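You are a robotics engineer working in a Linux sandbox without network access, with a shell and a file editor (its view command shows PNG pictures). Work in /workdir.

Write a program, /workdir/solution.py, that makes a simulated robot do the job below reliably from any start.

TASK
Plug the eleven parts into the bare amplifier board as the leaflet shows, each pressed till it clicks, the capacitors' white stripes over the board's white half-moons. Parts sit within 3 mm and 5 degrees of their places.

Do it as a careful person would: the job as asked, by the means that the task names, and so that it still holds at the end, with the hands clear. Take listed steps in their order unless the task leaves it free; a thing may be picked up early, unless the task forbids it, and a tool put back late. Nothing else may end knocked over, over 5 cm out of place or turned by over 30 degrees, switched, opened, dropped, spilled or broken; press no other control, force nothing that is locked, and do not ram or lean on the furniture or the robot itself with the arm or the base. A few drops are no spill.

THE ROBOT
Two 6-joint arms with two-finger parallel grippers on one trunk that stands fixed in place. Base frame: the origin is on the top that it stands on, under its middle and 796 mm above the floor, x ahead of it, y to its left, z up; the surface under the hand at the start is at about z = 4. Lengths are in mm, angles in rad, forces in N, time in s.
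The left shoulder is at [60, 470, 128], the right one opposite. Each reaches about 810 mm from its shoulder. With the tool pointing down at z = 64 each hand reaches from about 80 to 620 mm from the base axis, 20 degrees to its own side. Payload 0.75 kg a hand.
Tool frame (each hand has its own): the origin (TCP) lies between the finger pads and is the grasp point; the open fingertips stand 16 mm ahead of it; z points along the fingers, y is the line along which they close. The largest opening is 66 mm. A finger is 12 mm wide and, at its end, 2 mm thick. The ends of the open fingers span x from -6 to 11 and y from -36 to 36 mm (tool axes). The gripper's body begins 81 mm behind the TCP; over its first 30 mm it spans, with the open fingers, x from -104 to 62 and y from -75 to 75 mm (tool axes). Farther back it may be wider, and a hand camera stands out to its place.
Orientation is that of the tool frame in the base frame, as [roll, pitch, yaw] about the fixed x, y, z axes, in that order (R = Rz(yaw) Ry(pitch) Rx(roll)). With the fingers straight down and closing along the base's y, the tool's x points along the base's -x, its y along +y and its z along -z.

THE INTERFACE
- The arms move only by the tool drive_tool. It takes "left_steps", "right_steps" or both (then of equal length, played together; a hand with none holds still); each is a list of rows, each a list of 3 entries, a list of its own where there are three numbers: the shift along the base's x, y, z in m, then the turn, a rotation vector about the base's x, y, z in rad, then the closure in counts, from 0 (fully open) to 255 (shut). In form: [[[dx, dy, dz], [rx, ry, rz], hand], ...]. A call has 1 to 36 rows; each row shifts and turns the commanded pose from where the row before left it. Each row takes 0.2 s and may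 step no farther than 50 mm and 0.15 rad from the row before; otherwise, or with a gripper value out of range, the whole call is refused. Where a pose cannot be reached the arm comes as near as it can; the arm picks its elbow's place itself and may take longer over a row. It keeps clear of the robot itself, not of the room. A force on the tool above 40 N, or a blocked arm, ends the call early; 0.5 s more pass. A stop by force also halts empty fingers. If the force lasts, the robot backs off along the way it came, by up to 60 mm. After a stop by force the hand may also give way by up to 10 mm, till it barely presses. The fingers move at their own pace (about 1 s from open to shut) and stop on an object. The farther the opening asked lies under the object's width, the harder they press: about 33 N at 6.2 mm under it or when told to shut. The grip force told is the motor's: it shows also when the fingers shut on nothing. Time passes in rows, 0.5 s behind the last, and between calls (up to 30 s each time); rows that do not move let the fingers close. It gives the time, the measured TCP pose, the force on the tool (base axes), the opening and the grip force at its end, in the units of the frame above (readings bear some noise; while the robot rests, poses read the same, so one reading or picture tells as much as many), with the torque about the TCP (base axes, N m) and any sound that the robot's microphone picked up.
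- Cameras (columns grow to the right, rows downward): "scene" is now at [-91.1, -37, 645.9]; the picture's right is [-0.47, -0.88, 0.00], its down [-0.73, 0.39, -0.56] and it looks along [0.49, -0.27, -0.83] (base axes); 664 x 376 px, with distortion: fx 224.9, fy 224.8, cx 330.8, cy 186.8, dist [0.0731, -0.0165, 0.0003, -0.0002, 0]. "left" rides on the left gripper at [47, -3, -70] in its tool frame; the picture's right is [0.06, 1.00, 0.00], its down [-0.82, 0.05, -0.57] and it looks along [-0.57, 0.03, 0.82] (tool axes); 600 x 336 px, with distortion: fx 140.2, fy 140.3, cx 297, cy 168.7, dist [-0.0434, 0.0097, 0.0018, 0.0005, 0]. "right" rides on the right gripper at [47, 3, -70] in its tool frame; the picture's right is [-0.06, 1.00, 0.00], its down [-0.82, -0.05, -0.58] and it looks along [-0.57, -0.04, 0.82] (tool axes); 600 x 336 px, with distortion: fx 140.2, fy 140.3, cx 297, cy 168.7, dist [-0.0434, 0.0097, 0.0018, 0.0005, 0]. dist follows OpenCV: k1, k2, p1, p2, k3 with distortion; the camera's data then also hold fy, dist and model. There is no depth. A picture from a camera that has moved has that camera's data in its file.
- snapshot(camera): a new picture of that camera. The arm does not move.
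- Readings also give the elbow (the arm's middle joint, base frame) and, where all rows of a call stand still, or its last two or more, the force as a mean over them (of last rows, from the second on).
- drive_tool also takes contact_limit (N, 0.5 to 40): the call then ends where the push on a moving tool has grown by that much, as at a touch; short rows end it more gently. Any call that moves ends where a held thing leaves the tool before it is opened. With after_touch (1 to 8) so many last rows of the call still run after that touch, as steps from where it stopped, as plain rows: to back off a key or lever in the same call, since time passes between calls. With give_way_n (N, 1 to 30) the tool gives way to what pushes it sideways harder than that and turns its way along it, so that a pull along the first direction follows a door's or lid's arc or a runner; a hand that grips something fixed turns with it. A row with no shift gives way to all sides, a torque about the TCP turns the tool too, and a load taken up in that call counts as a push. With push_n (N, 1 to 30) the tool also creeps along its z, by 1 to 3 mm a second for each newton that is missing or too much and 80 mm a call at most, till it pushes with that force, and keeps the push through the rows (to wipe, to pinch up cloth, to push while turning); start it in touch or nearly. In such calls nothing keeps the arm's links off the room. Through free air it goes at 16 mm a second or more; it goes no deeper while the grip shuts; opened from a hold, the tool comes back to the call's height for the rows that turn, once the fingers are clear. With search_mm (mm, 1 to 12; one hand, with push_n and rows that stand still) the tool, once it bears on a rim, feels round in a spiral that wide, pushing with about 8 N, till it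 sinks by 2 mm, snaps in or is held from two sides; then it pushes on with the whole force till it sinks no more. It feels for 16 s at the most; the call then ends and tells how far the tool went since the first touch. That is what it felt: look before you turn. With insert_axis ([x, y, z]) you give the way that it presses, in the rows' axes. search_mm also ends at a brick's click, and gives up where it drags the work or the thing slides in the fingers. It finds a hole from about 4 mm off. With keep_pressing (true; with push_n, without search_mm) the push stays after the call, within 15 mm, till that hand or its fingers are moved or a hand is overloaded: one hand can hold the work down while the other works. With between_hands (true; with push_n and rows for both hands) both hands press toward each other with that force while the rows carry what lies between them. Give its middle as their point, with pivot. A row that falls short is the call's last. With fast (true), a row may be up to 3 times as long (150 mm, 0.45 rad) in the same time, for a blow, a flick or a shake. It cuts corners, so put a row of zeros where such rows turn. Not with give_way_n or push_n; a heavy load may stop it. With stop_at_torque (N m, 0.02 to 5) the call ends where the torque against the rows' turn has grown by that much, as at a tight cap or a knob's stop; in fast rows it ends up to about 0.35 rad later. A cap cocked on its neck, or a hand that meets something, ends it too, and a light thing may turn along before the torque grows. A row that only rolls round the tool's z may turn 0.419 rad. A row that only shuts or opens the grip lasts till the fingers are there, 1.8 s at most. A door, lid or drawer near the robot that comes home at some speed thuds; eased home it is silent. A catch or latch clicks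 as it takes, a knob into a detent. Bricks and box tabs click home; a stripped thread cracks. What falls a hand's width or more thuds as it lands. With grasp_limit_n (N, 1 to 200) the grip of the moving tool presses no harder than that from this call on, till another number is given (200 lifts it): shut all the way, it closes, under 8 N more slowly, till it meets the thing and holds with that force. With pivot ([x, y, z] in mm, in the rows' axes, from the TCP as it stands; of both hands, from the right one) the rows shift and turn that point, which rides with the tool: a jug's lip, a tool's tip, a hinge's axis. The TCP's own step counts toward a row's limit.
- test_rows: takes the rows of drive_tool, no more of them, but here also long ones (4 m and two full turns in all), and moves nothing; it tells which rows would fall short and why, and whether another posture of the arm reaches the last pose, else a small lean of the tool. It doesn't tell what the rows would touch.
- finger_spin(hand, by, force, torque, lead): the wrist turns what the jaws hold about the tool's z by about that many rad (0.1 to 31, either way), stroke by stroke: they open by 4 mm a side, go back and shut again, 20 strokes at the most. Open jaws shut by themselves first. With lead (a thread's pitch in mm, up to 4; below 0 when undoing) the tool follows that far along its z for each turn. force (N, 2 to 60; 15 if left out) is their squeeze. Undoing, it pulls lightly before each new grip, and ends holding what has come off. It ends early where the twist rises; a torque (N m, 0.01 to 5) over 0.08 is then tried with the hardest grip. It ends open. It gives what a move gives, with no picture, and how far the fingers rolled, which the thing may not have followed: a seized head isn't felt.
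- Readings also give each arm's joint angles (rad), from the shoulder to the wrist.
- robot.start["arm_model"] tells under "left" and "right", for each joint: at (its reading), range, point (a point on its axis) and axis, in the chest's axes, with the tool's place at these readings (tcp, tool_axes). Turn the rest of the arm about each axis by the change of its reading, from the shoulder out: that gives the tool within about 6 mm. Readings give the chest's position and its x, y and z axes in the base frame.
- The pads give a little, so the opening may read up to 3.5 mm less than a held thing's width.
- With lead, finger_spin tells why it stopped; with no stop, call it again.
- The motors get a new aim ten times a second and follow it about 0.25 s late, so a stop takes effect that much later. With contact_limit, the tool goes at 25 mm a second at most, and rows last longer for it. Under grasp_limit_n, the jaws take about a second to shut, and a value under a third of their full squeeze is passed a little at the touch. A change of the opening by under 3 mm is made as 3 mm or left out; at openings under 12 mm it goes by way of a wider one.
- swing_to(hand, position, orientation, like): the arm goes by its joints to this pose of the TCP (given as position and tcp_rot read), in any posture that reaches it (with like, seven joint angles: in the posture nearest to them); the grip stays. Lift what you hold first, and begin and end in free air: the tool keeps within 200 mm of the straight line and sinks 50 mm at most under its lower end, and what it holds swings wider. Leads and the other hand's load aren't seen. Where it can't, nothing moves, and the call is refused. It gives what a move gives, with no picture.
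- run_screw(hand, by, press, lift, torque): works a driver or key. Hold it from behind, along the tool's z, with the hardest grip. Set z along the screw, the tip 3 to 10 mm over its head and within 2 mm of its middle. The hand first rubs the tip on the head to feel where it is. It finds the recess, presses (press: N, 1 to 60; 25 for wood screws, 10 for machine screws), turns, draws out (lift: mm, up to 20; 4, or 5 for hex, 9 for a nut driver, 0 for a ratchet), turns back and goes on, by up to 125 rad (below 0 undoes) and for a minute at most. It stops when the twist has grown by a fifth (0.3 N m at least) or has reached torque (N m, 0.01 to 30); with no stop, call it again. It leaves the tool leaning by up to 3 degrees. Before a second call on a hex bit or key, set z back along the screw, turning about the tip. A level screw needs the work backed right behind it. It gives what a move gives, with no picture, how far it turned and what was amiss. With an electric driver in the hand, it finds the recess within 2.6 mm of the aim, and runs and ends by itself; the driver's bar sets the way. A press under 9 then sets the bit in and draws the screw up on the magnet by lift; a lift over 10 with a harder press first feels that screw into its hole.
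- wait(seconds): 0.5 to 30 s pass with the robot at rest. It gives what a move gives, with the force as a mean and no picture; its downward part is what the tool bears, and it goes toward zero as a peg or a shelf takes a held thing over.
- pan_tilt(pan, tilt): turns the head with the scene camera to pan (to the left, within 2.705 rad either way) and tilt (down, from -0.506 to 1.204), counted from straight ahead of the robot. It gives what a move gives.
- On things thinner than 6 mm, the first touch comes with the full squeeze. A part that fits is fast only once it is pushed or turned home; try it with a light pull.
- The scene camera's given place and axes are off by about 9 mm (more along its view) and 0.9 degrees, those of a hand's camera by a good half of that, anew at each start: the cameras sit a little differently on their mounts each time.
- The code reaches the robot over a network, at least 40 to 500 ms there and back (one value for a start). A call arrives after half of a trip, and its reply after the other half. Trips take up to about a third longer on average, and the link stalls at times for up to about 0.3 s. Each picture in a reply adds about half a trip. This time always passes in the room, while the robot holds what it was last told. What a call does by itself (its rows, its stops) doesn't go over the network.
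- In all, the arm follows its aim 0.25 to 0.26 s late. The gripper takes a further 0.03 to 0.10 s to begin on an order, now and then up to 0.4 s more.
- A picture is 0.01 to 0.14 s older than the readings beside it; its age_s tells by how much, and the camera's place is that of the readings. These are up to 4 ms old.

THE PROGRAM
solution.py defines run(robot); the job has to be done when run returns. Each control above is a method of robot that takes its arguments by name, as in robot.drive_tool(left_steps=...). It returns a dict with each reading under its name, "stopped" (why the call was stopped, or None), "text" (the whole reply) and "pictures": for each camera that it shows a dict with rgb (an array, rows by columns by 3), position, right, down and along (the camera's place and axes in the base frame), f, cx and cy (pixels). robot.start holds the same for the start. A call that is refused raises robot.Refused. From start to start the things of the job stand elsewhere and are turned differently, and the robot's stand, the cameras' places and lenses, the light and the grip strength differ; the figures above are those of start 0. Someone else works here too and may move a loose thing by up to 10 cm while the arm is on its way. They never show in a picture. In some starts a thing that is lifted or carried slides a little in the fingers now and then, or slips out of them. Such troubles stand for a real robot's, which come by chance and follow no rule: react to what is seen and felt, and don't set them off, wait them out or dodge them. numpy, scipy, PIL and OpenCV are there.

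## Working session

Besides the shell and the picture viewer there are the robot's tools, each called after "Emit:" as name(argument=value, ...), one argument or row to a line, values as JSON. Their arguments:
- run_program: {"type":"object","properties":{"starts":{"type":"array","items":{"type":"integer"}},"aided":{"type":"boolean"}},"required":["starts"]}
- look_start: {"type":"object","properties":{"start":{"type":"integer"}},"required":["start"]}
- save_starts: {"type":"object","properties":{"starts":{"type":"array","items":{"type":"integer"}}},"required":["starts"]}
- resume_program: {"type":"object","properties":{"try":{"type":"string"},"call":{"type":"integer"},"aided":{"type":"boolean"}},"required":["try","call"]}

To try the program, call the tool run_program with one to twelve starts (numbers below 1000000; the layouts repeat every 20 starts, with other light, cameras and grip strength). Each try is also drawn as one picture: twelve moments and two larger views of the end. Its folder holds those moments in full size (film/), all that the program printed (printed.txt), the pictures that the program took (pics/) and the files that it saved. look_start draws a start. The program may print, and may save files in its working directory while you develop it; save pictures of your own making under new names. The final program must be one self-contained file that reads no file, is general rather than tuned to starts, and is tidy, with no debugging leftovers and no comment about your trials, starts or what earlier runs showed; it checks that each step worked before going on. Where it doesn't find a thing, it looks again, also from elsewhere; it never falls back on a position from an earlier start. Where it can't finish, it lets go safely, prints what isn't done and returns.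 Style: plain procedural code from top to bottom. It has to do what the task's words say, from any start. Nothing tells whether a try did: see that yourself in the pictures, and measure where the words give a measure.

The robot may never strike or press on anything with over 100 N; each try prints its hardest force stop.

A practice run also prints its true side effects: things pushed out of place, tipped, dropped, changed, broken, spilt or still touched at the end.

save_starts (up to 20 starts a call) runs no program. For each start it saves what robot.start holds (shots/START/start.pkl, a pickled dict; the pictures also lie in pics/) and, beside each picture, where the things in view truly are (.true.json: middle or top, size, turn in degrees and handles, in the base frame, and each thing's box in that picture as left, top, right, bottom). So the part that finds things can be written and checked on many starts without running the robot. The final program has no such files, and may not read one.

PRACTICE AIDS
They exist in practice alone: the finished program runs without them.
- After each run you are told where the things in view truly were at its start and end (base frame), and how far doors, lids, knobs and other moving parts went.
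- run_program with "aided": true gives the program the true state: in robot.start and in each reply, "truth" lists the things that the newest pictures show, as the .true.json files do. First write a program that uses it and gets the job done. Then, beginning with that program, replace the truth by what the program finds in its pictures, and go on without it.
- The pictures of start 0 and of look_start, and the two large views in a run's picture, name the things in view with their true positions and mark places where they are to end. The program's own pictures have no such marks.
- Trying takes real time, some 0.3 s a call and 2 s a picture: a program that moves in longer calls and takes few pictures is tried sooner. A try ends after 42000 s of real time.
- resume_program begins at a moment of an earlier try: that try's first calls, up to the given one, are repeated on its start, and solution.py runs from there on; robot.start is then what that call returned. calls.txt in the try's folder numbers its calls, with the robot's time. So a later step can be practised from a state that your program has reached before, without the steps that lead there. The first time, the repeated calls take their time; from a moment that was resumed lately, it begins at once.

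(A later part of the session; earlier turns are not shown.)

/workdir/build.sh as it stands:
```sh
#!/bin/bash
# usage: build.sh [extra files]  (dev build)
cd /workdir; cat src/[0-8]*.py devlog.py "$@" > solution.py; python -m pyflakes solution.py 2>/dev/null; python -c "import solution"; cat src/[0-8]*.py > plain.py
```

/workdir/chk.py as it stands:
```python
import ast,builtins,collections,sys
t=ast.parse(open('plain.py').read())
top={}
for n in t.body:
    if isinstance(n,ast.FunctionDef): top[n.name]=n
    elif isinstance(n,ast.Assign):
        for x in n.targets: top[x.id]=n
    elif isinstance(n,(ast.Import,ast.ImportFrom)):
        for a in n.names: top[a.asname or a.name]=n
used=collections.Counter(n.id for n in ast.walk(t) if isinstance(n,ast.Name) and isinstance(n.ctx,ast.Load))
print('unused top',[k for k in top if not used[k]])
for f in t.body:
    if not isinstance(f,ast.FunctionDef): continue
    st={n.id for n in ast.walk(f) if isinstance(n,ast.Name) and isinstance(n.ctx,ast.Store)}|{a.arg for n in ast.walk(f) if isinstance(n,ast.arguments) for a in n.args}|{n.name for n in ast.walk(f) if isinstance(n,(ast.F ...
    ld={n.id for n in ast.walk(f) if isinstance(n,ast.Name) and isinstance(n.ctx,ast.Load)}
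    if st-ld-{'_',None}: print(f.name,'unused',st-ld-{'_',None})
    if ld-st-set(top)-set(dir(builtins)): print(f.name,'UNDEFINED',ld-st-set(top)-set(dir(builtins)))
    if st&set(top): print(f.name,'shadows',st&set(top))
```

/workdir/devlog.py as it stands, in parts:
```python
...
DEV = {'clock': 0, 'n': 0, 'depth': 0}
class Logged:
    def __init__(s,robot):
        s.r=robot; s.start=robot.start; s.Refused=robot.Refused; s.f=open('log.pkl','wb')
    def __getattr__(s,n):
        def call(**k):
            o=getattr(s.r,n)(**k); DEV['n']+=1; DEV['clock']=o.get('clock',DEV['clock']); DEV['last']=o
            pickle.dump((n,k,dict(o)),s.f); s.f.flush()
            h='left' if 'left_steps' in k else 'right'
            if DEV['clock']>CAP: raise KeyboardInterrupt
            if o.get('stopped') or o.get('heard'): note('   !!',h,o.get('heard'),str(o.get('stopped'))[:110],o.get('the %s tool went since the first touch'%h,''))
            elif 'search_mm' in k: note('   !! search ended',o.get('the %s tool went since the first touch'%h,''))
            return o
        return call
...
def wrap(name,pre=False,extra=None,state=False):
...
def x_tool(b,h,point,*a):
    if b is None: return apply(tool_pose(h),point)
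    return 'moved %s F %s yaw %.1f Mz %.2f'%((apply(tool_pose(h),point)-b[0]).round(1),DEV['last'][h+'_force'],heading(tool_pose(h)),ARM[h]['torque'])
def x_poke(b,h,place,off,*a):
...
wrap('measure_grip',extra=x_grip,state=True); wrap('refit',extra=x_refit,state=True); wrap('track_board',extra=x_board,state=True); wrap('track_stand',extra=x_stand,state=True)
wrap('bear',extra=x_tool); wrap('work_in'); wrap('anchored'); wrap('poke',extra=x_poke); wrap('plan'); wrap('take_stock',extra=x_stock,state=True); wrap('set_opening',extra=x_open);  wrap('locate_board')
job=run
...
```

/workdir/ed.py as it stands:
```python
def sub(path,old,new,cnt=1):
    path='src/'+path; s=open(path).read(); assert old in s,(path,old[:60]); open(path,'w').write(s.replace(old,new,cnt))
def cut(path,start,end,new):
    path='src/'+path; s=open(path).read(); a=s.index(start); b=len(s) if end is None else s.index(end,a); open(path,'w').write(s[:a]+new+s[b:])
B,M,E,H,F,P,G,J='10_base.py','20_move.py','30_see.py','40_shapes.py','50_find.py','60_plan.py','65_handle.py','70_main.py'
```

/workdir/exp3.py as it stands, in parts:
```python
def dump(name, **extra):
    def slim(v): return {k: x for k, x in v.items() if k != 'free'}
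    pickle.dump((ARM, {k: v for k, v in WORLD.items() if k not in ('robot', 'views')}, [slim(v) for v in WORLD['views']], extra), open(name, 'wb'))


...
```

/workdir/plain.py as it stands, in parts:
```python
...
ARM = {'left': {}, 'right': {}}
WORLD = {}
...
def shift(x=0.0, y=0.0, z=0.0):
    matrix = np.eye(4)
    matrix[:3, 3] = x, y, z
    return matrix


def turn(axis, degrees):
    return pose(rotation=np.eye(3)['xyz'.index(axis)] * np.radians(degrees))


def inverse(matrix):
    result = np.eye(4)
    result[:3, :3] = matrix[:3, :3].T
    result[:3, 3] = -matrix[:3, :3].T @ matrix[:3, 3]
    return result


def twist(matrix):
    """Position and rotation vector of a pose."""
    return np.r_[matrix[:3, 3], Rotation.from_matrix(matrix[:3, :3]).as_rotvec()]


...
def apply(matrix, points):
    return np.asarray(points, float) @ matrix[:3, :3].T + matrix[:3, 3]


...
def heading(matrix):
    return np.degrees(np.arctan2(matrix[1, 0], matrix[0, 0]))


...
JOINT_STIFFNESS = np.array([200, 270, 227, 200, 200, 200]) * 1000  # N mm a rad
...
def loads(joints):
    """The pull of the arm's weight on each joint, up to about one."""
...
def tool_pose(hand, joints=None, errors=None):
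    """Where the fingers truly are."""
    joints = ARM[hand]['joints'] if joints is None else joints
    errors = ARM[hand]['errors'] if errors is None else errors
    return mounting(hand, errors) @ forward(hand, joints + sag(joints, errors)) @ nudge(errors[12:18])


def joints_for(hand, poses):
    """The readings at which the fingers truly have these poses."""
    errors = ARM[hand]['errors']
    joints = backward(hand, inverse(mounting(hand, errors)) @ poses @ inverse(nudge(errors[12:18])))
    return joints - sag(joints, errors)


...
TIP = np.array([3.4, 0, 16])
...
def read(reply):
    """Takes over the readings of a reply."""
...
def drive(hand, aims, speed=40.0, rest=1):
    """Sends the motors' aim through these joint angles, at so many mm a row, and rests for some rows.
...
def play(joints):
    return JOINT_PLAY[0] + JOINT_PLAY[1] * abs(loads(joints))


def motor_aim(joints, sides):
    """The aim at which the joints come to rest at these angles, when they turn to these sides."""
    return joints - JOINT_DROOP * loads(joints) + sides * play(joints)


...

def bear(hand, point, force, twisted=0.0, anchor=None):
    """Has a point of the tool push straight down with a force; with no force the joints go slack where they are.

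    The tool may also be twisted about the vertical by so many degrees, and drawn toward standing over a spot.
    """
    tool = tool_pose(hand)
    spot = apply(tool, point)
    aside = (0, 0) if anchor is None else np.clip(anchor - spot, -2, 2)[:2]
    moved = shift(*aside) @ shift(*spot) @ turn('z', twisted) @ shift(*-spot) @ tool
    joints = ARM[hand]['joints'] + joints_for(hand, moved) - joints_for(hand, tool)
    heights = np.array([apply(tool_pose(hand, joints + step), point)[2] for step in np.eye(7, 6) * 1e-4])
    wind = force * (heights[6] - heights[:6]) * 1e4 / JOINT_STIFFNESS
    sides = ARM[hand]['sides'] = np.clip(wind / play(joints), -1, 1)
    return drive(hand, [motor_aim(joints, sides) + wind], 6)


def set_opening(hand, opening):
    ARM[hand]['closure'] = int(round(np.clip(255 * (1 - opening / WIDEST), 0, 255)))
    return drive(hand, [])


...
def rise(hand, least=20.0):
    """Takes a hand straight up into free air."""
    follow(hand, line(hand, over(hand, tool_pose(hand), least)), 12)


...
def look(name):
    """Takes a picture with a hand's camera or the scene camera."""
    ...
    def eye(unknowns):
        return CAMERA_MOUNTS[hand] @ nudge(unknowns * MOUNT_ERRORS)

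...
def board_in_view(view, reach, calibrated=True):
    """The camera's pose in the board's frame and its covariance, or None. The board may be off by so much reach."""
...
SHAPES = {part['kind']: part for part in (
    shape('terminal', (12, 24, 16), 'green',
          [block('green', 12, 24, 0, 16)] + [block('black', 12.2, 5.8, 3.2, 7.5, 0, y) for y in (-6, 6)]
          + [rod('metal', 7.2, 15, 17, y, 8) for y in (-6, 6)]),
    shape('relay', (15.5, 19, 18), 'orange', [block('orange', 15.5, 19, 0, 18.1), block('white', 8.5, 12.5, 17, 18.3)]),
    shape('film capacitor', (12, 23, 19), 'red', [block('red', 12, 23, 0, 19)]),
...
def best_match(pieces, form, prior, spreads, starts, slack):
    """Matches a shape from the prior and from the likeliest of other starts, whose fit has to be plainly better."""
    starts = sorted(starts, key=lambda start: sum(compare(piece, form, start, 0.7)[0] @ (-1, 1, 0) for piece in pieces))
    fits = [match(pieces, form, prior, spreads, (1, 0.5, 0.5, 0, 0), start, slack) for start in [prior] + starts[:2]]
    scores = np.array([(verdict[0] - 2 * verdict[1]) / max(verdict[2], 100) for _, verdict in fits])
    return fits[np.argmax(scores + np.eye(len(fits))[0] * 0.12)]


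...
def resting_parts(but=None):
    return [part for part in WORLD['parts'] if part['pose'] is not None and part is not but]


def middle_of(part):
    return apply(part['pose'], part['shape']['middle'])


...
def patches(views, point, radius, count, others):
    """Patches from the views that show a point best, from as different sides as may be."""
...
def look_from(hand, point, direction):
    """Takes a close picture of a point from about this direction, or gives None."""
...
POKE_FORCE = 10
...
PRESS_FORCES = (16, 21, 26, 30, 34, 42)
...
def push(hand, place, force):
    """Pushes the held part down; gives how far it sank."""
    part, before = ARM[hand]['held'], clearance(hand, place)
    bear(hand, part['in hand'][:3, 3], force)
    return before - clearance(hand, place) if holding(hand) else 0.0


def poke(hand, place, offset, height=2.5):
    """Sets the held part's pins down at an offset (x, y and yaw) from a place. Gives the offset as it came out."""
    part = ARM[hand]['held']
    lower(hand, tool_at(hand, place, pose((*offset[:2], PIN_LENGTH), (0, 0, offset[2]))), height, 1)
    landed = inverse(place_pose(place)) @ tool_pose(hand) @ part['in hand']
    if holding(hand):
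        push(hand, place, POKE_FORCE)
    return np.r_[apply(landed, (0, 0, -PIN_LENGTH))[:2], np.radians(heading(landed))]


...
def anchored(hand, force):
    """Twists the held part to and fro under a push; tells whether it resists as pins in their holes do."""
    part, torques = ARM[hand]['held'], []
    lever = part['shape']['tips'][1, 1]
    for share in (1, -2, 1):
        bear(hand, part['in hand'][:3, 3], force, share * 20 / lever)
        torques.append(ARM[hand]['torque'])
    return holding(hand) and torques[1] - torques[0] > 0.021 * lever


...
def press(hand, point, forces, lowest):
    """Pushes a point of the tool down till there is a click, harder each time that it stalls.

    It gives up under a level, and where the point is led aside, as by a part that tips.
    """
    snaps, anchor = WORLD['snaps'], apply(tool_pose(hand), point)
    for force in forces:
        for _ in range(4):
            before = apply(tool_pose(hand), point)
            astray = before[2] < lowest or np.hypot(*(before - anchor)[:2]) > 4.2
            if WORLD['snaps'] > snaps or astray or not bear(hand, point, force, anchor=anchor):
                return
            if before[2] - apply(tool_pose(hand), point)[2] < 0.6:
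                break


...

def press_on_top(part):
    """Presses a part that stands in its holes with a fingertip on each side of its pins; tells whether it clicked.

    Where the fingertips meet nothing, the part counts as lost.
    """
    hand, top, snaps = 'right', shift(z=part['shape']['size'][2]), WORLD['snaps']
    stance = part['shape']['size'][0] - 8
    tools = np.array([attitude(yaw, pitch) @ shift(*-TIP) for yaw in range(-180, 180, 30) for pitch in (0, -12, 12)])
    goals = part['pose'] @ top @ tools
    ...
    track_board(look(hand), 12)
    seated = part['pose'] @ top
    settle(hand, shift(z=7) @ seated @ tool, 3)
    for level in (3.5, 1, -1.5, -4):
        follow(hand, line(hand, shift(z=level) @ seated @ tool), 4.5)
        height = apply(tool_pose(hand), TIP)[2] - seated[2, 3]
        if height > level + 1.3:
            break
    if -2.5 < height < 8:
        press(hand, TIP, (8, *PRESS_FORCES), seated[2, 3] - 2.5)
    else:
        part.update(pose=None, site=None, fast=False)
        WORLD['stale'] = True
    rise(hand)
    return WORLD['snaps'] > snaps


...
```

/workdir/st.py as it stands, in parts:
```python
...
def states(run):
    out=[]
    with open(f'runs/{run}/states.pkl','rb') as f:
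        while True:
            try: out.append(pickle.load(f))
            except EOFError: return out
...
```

```bash
cd /workdir && cat > p18.py <<'EOF'
from ed import *
cut(M,'def bear(','def set_opening','''def bear(hand, point, force, twisted=0.0, steady=False):
    """Has a point of the tool push straight down with a force; with no force the joints go slack where they are.

    The tool may also be twisted about the vertical by so many degrees. The soft arm sinks at a slant; a steady push
    aims against that, and back to where the tool first touched.
    """
    tool, joints = tool_pose(hand), ARM[hand]['joints']
    spot = apply(tool, point)
    levers = np.array([apply(tool_pose(hand, joints + step), point) - spot for step in np.eye(6) * 1e-4]) * 1e4
    give = -levers[:, 2] / JOINT_STIFFNESS
    slant = give @ levers / (give @ levers)[2]
    aside = np.clip(apply(ARM[hand]['touch'], point) - spot + 1.5 * slant, -2, 2)[:2] if steady else (0, 0)
    moved = shift(*aside) @ shift(*spot) @ turn('z', twisted) @ shift(*-spot) @ tool
    joints = joints + joints_for(hand, moved) - joints_for(hand, tool)
    sides = ARM[hand]['sides'] = np.clip(force * give / play(joints), -1, 1)
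    return drive(hand, [motor_aim(joints, sides) + force * give], 6)


''')
sub(G,'''        push(hand, place, POKE_FORCE)
    return np.r_''','''        push(hand, place, POKE_FORCE)
    ARM[hand]['touch'] = tool_pose(hand)
    return np.r_''')
sub(G,"force, share * 20 / lever)","force, share * 20 / lever, steady=True)")
sub(G,"    snaps, anchor = WORLD['snaps'], apply(tool_pose(hand), point)\n","    snaps, start = WORLD['snaps'], apply(tool_pose(hand), point)\n")
sub(G,"(before - anchor)","(before - start)"); sub(G,"anchor=anchor","steady=True")
sub(G,"def press_on_top(part):","def press_on_top(part, forces=PRESS_FORCES):")
sub(G,'''    if -2.5 < height < 8:
        press(hand, TIP, (8, *PRESS_FORCES), seated[2, 3] - 2.5)
    else:
        part.update(pose=None, site=None, fast=False)
        WORLD['stale'] = True
    rise(hand)
    return WORLD['snaps'] > snaps
''','''    ARM[hand]['touch'] = tool_pose(hand)
    if WORLD['snaps'] == snaps and -2.5 < height < 8:
        press(hand, TIP, (8, *forces), seated[2, 3] - 2.5)
    elif WORLD['snaps'] == snaps:
        part.update(pose=None, site=None, fast=False)
        WORLD['stale'] = True
    rise(hand)
    return WORLD['snaps'] > snaps


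def lean_of(part, view):
    """The turn about the level axes, in degrees, by which a plugged part leans in a picture, or None."""
    form, found = part['shape'], board_in_view(view, 12)
    if found is None:
        return None
    view = dict(view, camera=WORLD['board'] @ found[0])
    pieces = patches([view], middle_of(part), np.linalg.norm(form['size']) / 2 + 10, 1, resting_parts(part))
    if not pieces:
        return None
    height = form['middle'][2]
    spreads = np.r_[np.diag((0.3, 0.3, 0.3, 0.002, 0.002, 0.02)),
                    np.array([(0, -height, 0, 1, 0, 0), (height, 0, 0, 0, 1, 0)]) * 0.07]
    starts = [part['pose'] @ turn(axis, angle) for axis in 'xy' for angle in (-6, 6)]
    fitted = best_match(pieces, form, part['pose'], spreads, starts, 0.2)[0]
    return np.degrees(twist(inverse(part['pose']) @ fitted)[3:5])
''')
EOF
python p18.py && python - <<'EOF'
s=open('/workdir/devlog.py').read()
s=s.replace("pickle.dump((n,k,dict(o)),s.f); s.f.flush()","pickle.dump((n,k,packed(o)),s.f); s.f.flush()")
s=s.replace("class Logged:","""def packed(o):
    o=dict(o)
    if n_ok(o): o['pictures']={h:dict(p,rgb=cv2.imencode('.webp',p['rgb'],[cv2.IMWRITE_WEBP_QUALITY,101])[1]) for h,p in o['pictures'].items()}
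    return o
def n_ok(o): return False
def tilts():
    tr=DEV['last'].get('truth')
    if not tr: return ''
    things=tr if isinstance(tr,list) else tr['things']
    DEV['b']=next((np.array(t['centre']) for t in things if 'bare amp' in t['name']),DEV.get('b',np.zeros(3)))
    return ' '.join('%s%st%s'%(t['name'][0],(np.array(t['centre'])-DEV['b']).round(),t['tilt']) for t in things if 'striped' in t['name'] and abs(t['centre'][1]-DEV['b'][1])<80 and abs(t['centre'][0]-DEV['b'][0])<55)
class Logged:""")
s=s.replace("pickle.dump((n,k,packed(o)),s.f)","pickle.dump((n,k,dict(o)),s.f)")
a=s.index('def packed'); b=s.index('def tilts'); s=s[:a]+s[b:]
s=s.replace("heading(tool_pose(h)),ARM[h]['torque'])","heading(tool_pose(h)),ARM[h]['torque'])+' '+tilts()")
s=s.replace("wrap('work_in');","wrap('lean_of',extra=lambda b,*a: tilts() if b else '',state=True); wrap('work_in');")
open('/workdir/devlog.py','w').write(s)
EOF
cat > mkres.py <<'EOF'
# mkres.py RUN CALL body.py : experiment that goes on from the saved 'fill' state of a run
import sys,pickle,base64,zlib
from st import states
s=[s for s in states(sys.argv[1]) if s[0]=='fill' and s[1]==int(sys.argv[2])][0]
blob=base64.b64encode(zlib.compress(pickle.dumps(s))).decode()
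open('res.py','w').write('''

import base64, zlib
def restore(robot):
    tag,n,A,W,H=pickle.loads(zlib.decompress(base64.b64decode(%r)))
    ARM.update(A); WORLD.update(W,robot=robot,heights=H.astype(np.float32)); DEV['n']=n; DEV['last']=robot.start
    for p in WORLD['parts']: p['shape']=SHAPES[p['shape']['kind']]
'''%blob+open(sys.argv[3]).read())
EOF
cat > exp7.py <<'EOF'
def leans(part):
    lean_of(part,look('right'))
    for d in ((-1,0,1.3),(0,-1,1.3)):
        v=look_from('right',middle_of(part),np.array(d))
        if v: lean_of(part,v)
def job(robot):
    restore(robot)
    part=[p for p in WORLD['parts'] if p['site']==6][0]
    leans(part)
    for k in range(2):
        press_on_top(part,PRESS_FORCES[:3]); leans(part)
EOF
python mkres.py 016_start152 305 exp7.py && ./build.sh res.py && python chk.py; sed -n 303,308p runs/016_start152/calls.txt; head -3 runs/016_start152/calls.txt
```

```text
unused top ['lean_of', 'run']
303 558.1 s drive_tool
304 559.0 s drive_tool
305 561.1 s drive_tool
306 562.4 s drive_tool
307 566.8 s drive_tool
308 567.6 s swing_to
1 2.1 s swing_to
2 3.6 s swing_to
3 4.8 s pan_tilt
```

Emit:
resume_program(
  try="016_start152",
  call=305,
  aided=true,
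)

```text
start 152: the program ran to its end; ended at 644 s after 45 calls; force stops 0; side effects: none; picture: runs/018_start152/film.png
truly, at the start (base frame, mm): bare amplifier board in its holder middle [357.0, -105.0, 16.0], turned -90.0 degrees; yellow transformer middle [386.0, 138.0, 25.0], turned -91.0 degrees; tall black striped capacitor middle [387.0, -255.0, 29.0], turned 90.0 degrees; tall black striped capacitor middle [383.0, 38.0, 29.0], turned -91.0 degrees; upright cooling block middle [387.0, -355.0, 27.0], turned -90.0 degrees; copper choke coil middle [387.0, -305.0, 23.0], turned -90.0 degrees; red film capacitor middle [324.0, 90.0, 23.0], turned -91.0 degrees; short blue striped capacitor middle [384.0, 88.0, 24.0], turned 89.0 degrees; orange speaker relay middle [326.0, 140.0, 22.0], turned -91.0 degrees; orange speaker relay middle [327.0, -279.0, 22.0], turned -90.0 degrees; green terminal block middle [323.0, 40.0, 21.0], turned -91.0 degrees; green terminal block middle [327.0, -331.0, 21.0], turned -90.0 degrees; pink slotted parts stand middle [354.0, 89.0, 10.0], turned -91.0 degrees; amplifier leaflet middle [513.0, -37.0, 147.0], turned -90.0 degrees; red test probe middle [269.0, -64.0, 6.0], turned 87.0 degrees; cream power strip middle [409.0, 253.0, 17.0], turned -147.0 degrees
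truly, at the end (base frame, mm): bare amplifier board in its holder middle [357.0, -105.0, 16.0], turned -90.0 degrees; yellow transformer middle [386.0, 139.0, 25.0], turned -92.0 degrees; tall black striped capacitor middle [387.0, -255.0, 29.0], turned 90.0 degrees; tall black striped capacitor middle [383.0, 39.0, 29.0], turned -92.0 degrees; upright cooling block middle [387.0, -355.0, 27.0], turned -90.0 degrees; copper choke coil middle [357.0, -47.0, 32.0], turned 89.0 degrees; red film capacitor middle [357.0, -96.0, 32.0], turned -90.0 degrees; short blue striped capacitor middle [357.0, -152.0, 33.0], turned -90.0 degrees; orange speaker relay middle [321.0, -83.0, 31.0], turned -90.0 degrees; orange speaker relay middle [321.0, -44.0, 31.0], turned -90.0 degrees; green terminal block middle [321.0, -169.0, 30.0], turned 90.0 degrees; green terminal block middle [321.0, -125.0, 30.0], turned -90.0 degrees; red test probe middle [269.0, -64.0, 6.0], turned 87.0 degrees; amplifier leaflet middle [513.0, -37.0, 147.0], turned -90.0 degrees; black test probe middle [233.0, -49.0, 6.0], turned 91.0 degrees; white slotted parts stand middle [357.0, -305.0, 10.0], turned -90.0 degrees
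truly, parts that move: multimeter range dial turns from -120 (shut) to 80 (open) degrees: 0 at the start, 0 to 0 on the way, 0 at the end
fast 7 644
```

```bash
cd /workdir; grep -E "lean_of|bear" runs/018_start152/trace.txt | cut -c1-260 | tail -60
```

```text
306    0.0  - lean_of blue @T[ 355.9 -147.9   25. ]/0/0 view = [ 7.45 -0.68] s[  0. -48.  18.]t7
309  567.8  - lean_of blue @T[ 355.9 -147.9   25. ]/0/0 view = [ 8.72 -0.37] s[  0. -48.  18.]t7
311  575.6  - lean_of blue @T[ 355.9 -147.9   25. ]/0/0 view = [ 7.41 -0.88] s[  0. -48.  18.]t7
320  589.8   - bear right [ 3.4  0.  16. ] 8 = True moved [-0.2  0.6  0. ] F [0.3, 0.6, 12.4] yaw -89.4 Mz 0.00 s[  0. -48.  18.]t5
321  591.0   - bear right [ 3.4  0.  16. ] 16 = True moved [-0.1  0.2 -0.3] F [3.3, 3.0, 17.9] yaw -89.3 Mz -0.07 s[  0. -48.  17.]t4
322  592.2   - bear right [ 3.4  0.  16. ] 21 = True moved [-0.4  1.5 -1. ] F [3.3, 4.3, 25.7] yaw -89.2 Mz -0.04 s[  0. -47.  17.]t2
323  593.2   - bear right [ 3.4  0.  16. ] 21 = True moved [ 0.2  0.3 -0.2] F [3.9, 4.8, 29.7] yaw -89.2 Mz -0.02 s[  0. -47.  17.]t1
324  594.2   - bear right [ 3.4  0.  16. ] 26 = True moved [-0.1 -0.1 -0. ] F [3.3, 4.7, 35.1] yaw -89.2 Mz -0.08 s[  0. -47.  17.]t1
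326  596.2  - lean_of blue @T[ 355.5 -148.    24.8]/0/0 view = [ 1.16 -0.16] s[  0. -47.  17.]t0
329  602.9  - lean_of blue @T[ 355.5 -148.    24.8]/0/0 view = [ 1.26 -1.44] s[  0. -47.  17.]t0
331  610.6  - lean_of blue @T[ 355.5 -148.    24.8]/0/0 view = [ 1.94 -0.46] s[  0. -47.  17.]t0
340  624.7   - bear right [ 3.4  0.  16. ] 8 = True moved [-0.6 -0.  -0. ] F [-1.7, -2.2, 13.5] yaw -89.6 Mz -0.03 s[  0. -47.  17.]t0
341  625.9   - bear right [ 3.4  0.  16. ] 16 = True moved [-0.1 -0.1 -0.1] F [0.8, 2.2, 22.8] yaw -89.6 Mz -0.01 s[  0. -47.  17.]t0
342  626.9   - bear right [ 3.4  0.  16. ] 21 = True moved [-0.1 -0.1 -0. ] F [3.4, 3.3, 29.8] yaw -89.6 Mz -0.04 s[  0. -47.  17.]t0
343  627.9   - bear right [ 3.4  0.  16. ] 26 = True moved [ 0.  -0.4 -0.1] F [2.3, 2.6, 33.8] yaw -89.6 Mz -0.06 s[  0. -47.  17.]t0
345  630.0  - lean_of blue @T[ 355.6 -148.1   25.1]/0/0 view = [ 1.41 -0.29] s[  0. -47.  17.]t0
348  636.4  - lean_of blue @T[ 355.6 -148.1   25.1]/0/0 view = [ 1.58 -1.39] s[  0. -47.  17.]t0
350  644.2  - lean_of blue @T[ 355.6 -148.1   25.1]/0/0 view = [ 1.82 -0.27] s[  0. -47.  17.]t0
```

```bash
cd /workdir; wc -l src/*.py; cat src/70_main.py
```

```text
   209 src/10_base.py
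   235 src/20_move.py
   394 src/30_see.py
   243 src/40_shapes.py
   555 src/50_find.py
   177 src/60_plan.py
   436 src/65_handle.py
   133 src/70_main.py
  2382 total


# ---------------------------------------------------------------- the job

# The parts that are easiest to make out come first, so that they are not taken for others.
KINDS = ('terminal', 'terminal', 'relay', 'relay', 'transformer', 'film capacitor', 'choke', 'blue capacitor',
         'tall capacitor', 'tall capacitor', 'cooler')
TRIES = 12


def start_up(robot):
    """Parks both arms out of the scene camera's way."""
    WORLD.clear()
    WORLD.update(robot=robot, stands=[], snaps=0, pops=0, rounds=0, stale=False, shoves=[])
    WORLD['parts'] = [{'shape': SHAPES[kind], 'pose': None, 'site': None, 'fast': False, 'straight': True,
                       'inspected': False, 'failed': [], 'visited': []} for kind in KINDS]
    for hand in HANDS:
        ARM[hand] = {'errors': np.zeros(len(ARM_ERRORS)), 'eye': CAMERA_MOUNTS[hand], 'tint': np.ones(3, np.float32),
                     'closure': 0, 'held': None, 'sides': np.zeros(6), 'drift': DRIFT_LIMIT}
    read(robot.start)
    for hand in HANDS:
        ARM[hand]['aim'] = ARM[hand]['joints'].copy()
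        swing(hand, backward(hand, parking_pose(hand)))


def explore():
    """Calibrates the arms and finds everything on the bench; tells whether that worked."""
    rough = WORLD['board'] = WORLD['bench'] = find_board()
    if rough is None:
        return False
    sightings, views = [], []
    for hand in ('right', 'left'):
        WORLD['leaflet'] = WORLD['bench'] @ shift(LEAFLET_FOOT - 10, 0, MAT_TOP)
        WORLD['heights'] = bench_map([])
        call_up(hand)
        taken = calibrate_hand(hand, sightings, rough)
        if taken is None:
            return False
        taken += survey(hand)
        ARM[hand]['tint'] = tint(taken)
        views += taken
    take_stock([place_view(view) for view in views])
    return True


def choose(site):
    """The part to take for a site and the plan for it, or None for both. A part that lies on the board comes first."""
    loose = [part for part in WORLD['parts'] if part['shape']['kind'] == SITES[site][0] and not part['fast']]
    for part in loose:
        if part['pose'] is not None and not (part['sure'] and (upright(part['pose']) or part['inspected'])):
            inspect(part)
    return min(((part, plan(part, site)) for part in loose if part['pose'] is not None), default=(None, None),
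               key=lambda choice: choice[1]['cost'] - 10 * lies_on(fixtures()[0], middle_of(choice[0])))


def deliver(hand, places):
    """Puts the held part down at the best place that will take it."""
    part = ARM[hand]['held']
    measure_grip(hand, look(hand))
    for _ in range(4):
        place = destination(hand, part, places)
        if place is None or put(hand, place) or not holding(hand):
            break
        for other in places:
            other['remaining'] += 0.6 * (np.linalg.norm(place_pose(other)[:3, 3] - place_pose(place)[:3, 3]) < 10)
    if holding(hand):
        set_aside(hand)


def fill(site):
    """Plugs a part into a site; tells whether it clicked in."""
    searches = 0
    for _ in range(TRIES):
        if WORLD['stale']:
            look_round()
        part, way = choose(site)
        if part is not None and (way['cramped'] or len(part['failed']) > 1) and make_room(part):
            continue
        if part is None or np.isinf(way['cost']):
            searches += 1
            if searches > 3:
                break
            WORLD['stale'] = True
            continue
        if pick(part, way['hand'], way['grasp'], way['width']):
            deliver(way['hand'], way['places'])
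            if part['site'] == site:
                part['fast'] = part['fast'] or press_on_top(part)
                if part['fast']:
                    return True
                part.update(site=None, sure=False)
    return False


def press_again():
    """Presses the plugged parts, the latest first, while one that was heard to come out has not clicked again."""
    plugged = sorted((part for part in WORLD['parts'] if part['fast']), key=lambda part: -part['site'])
    for part in plugged:
        if WORLD['snaps'] - WORLD['pops'] < sum(other['fast'] for other in plugged):
            press_on_top(part)


def open_sites():
    filled = [part['site'] for part in WORLD['parts'] if part['fast']]
    return [site for site in range(len(SITES)) if site not in filled]


def free_hands():
    """Lays down what the hands hold and takes them up into free air."""
    for hand in HANDS:
        rise(hand)
        if holding(hand):
            set_aside(hand)
    WORLD['stale'] = True


def run(robot):
    start_up(robot)
    if not explore():
        print('Not done: the board was not made out, so no part is plugged in.')
        return
    for _ in range(2):
        for site in open_sites():
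            try:
                fill(site)
                press_again()
            except (robot.Refused, ArithmeticError, LookupError, TypeError, ValueError, cv2.error) as trouble:
                print('Broke off at a', SITES[site][0], '-', trouble)
                free_hands()
    for hand in HANDS:
        park(hand)
    if open_sites():
        print('Not done. Not plugged in:', ', '.join(SITES[site][0] for site in open_sites()))
```

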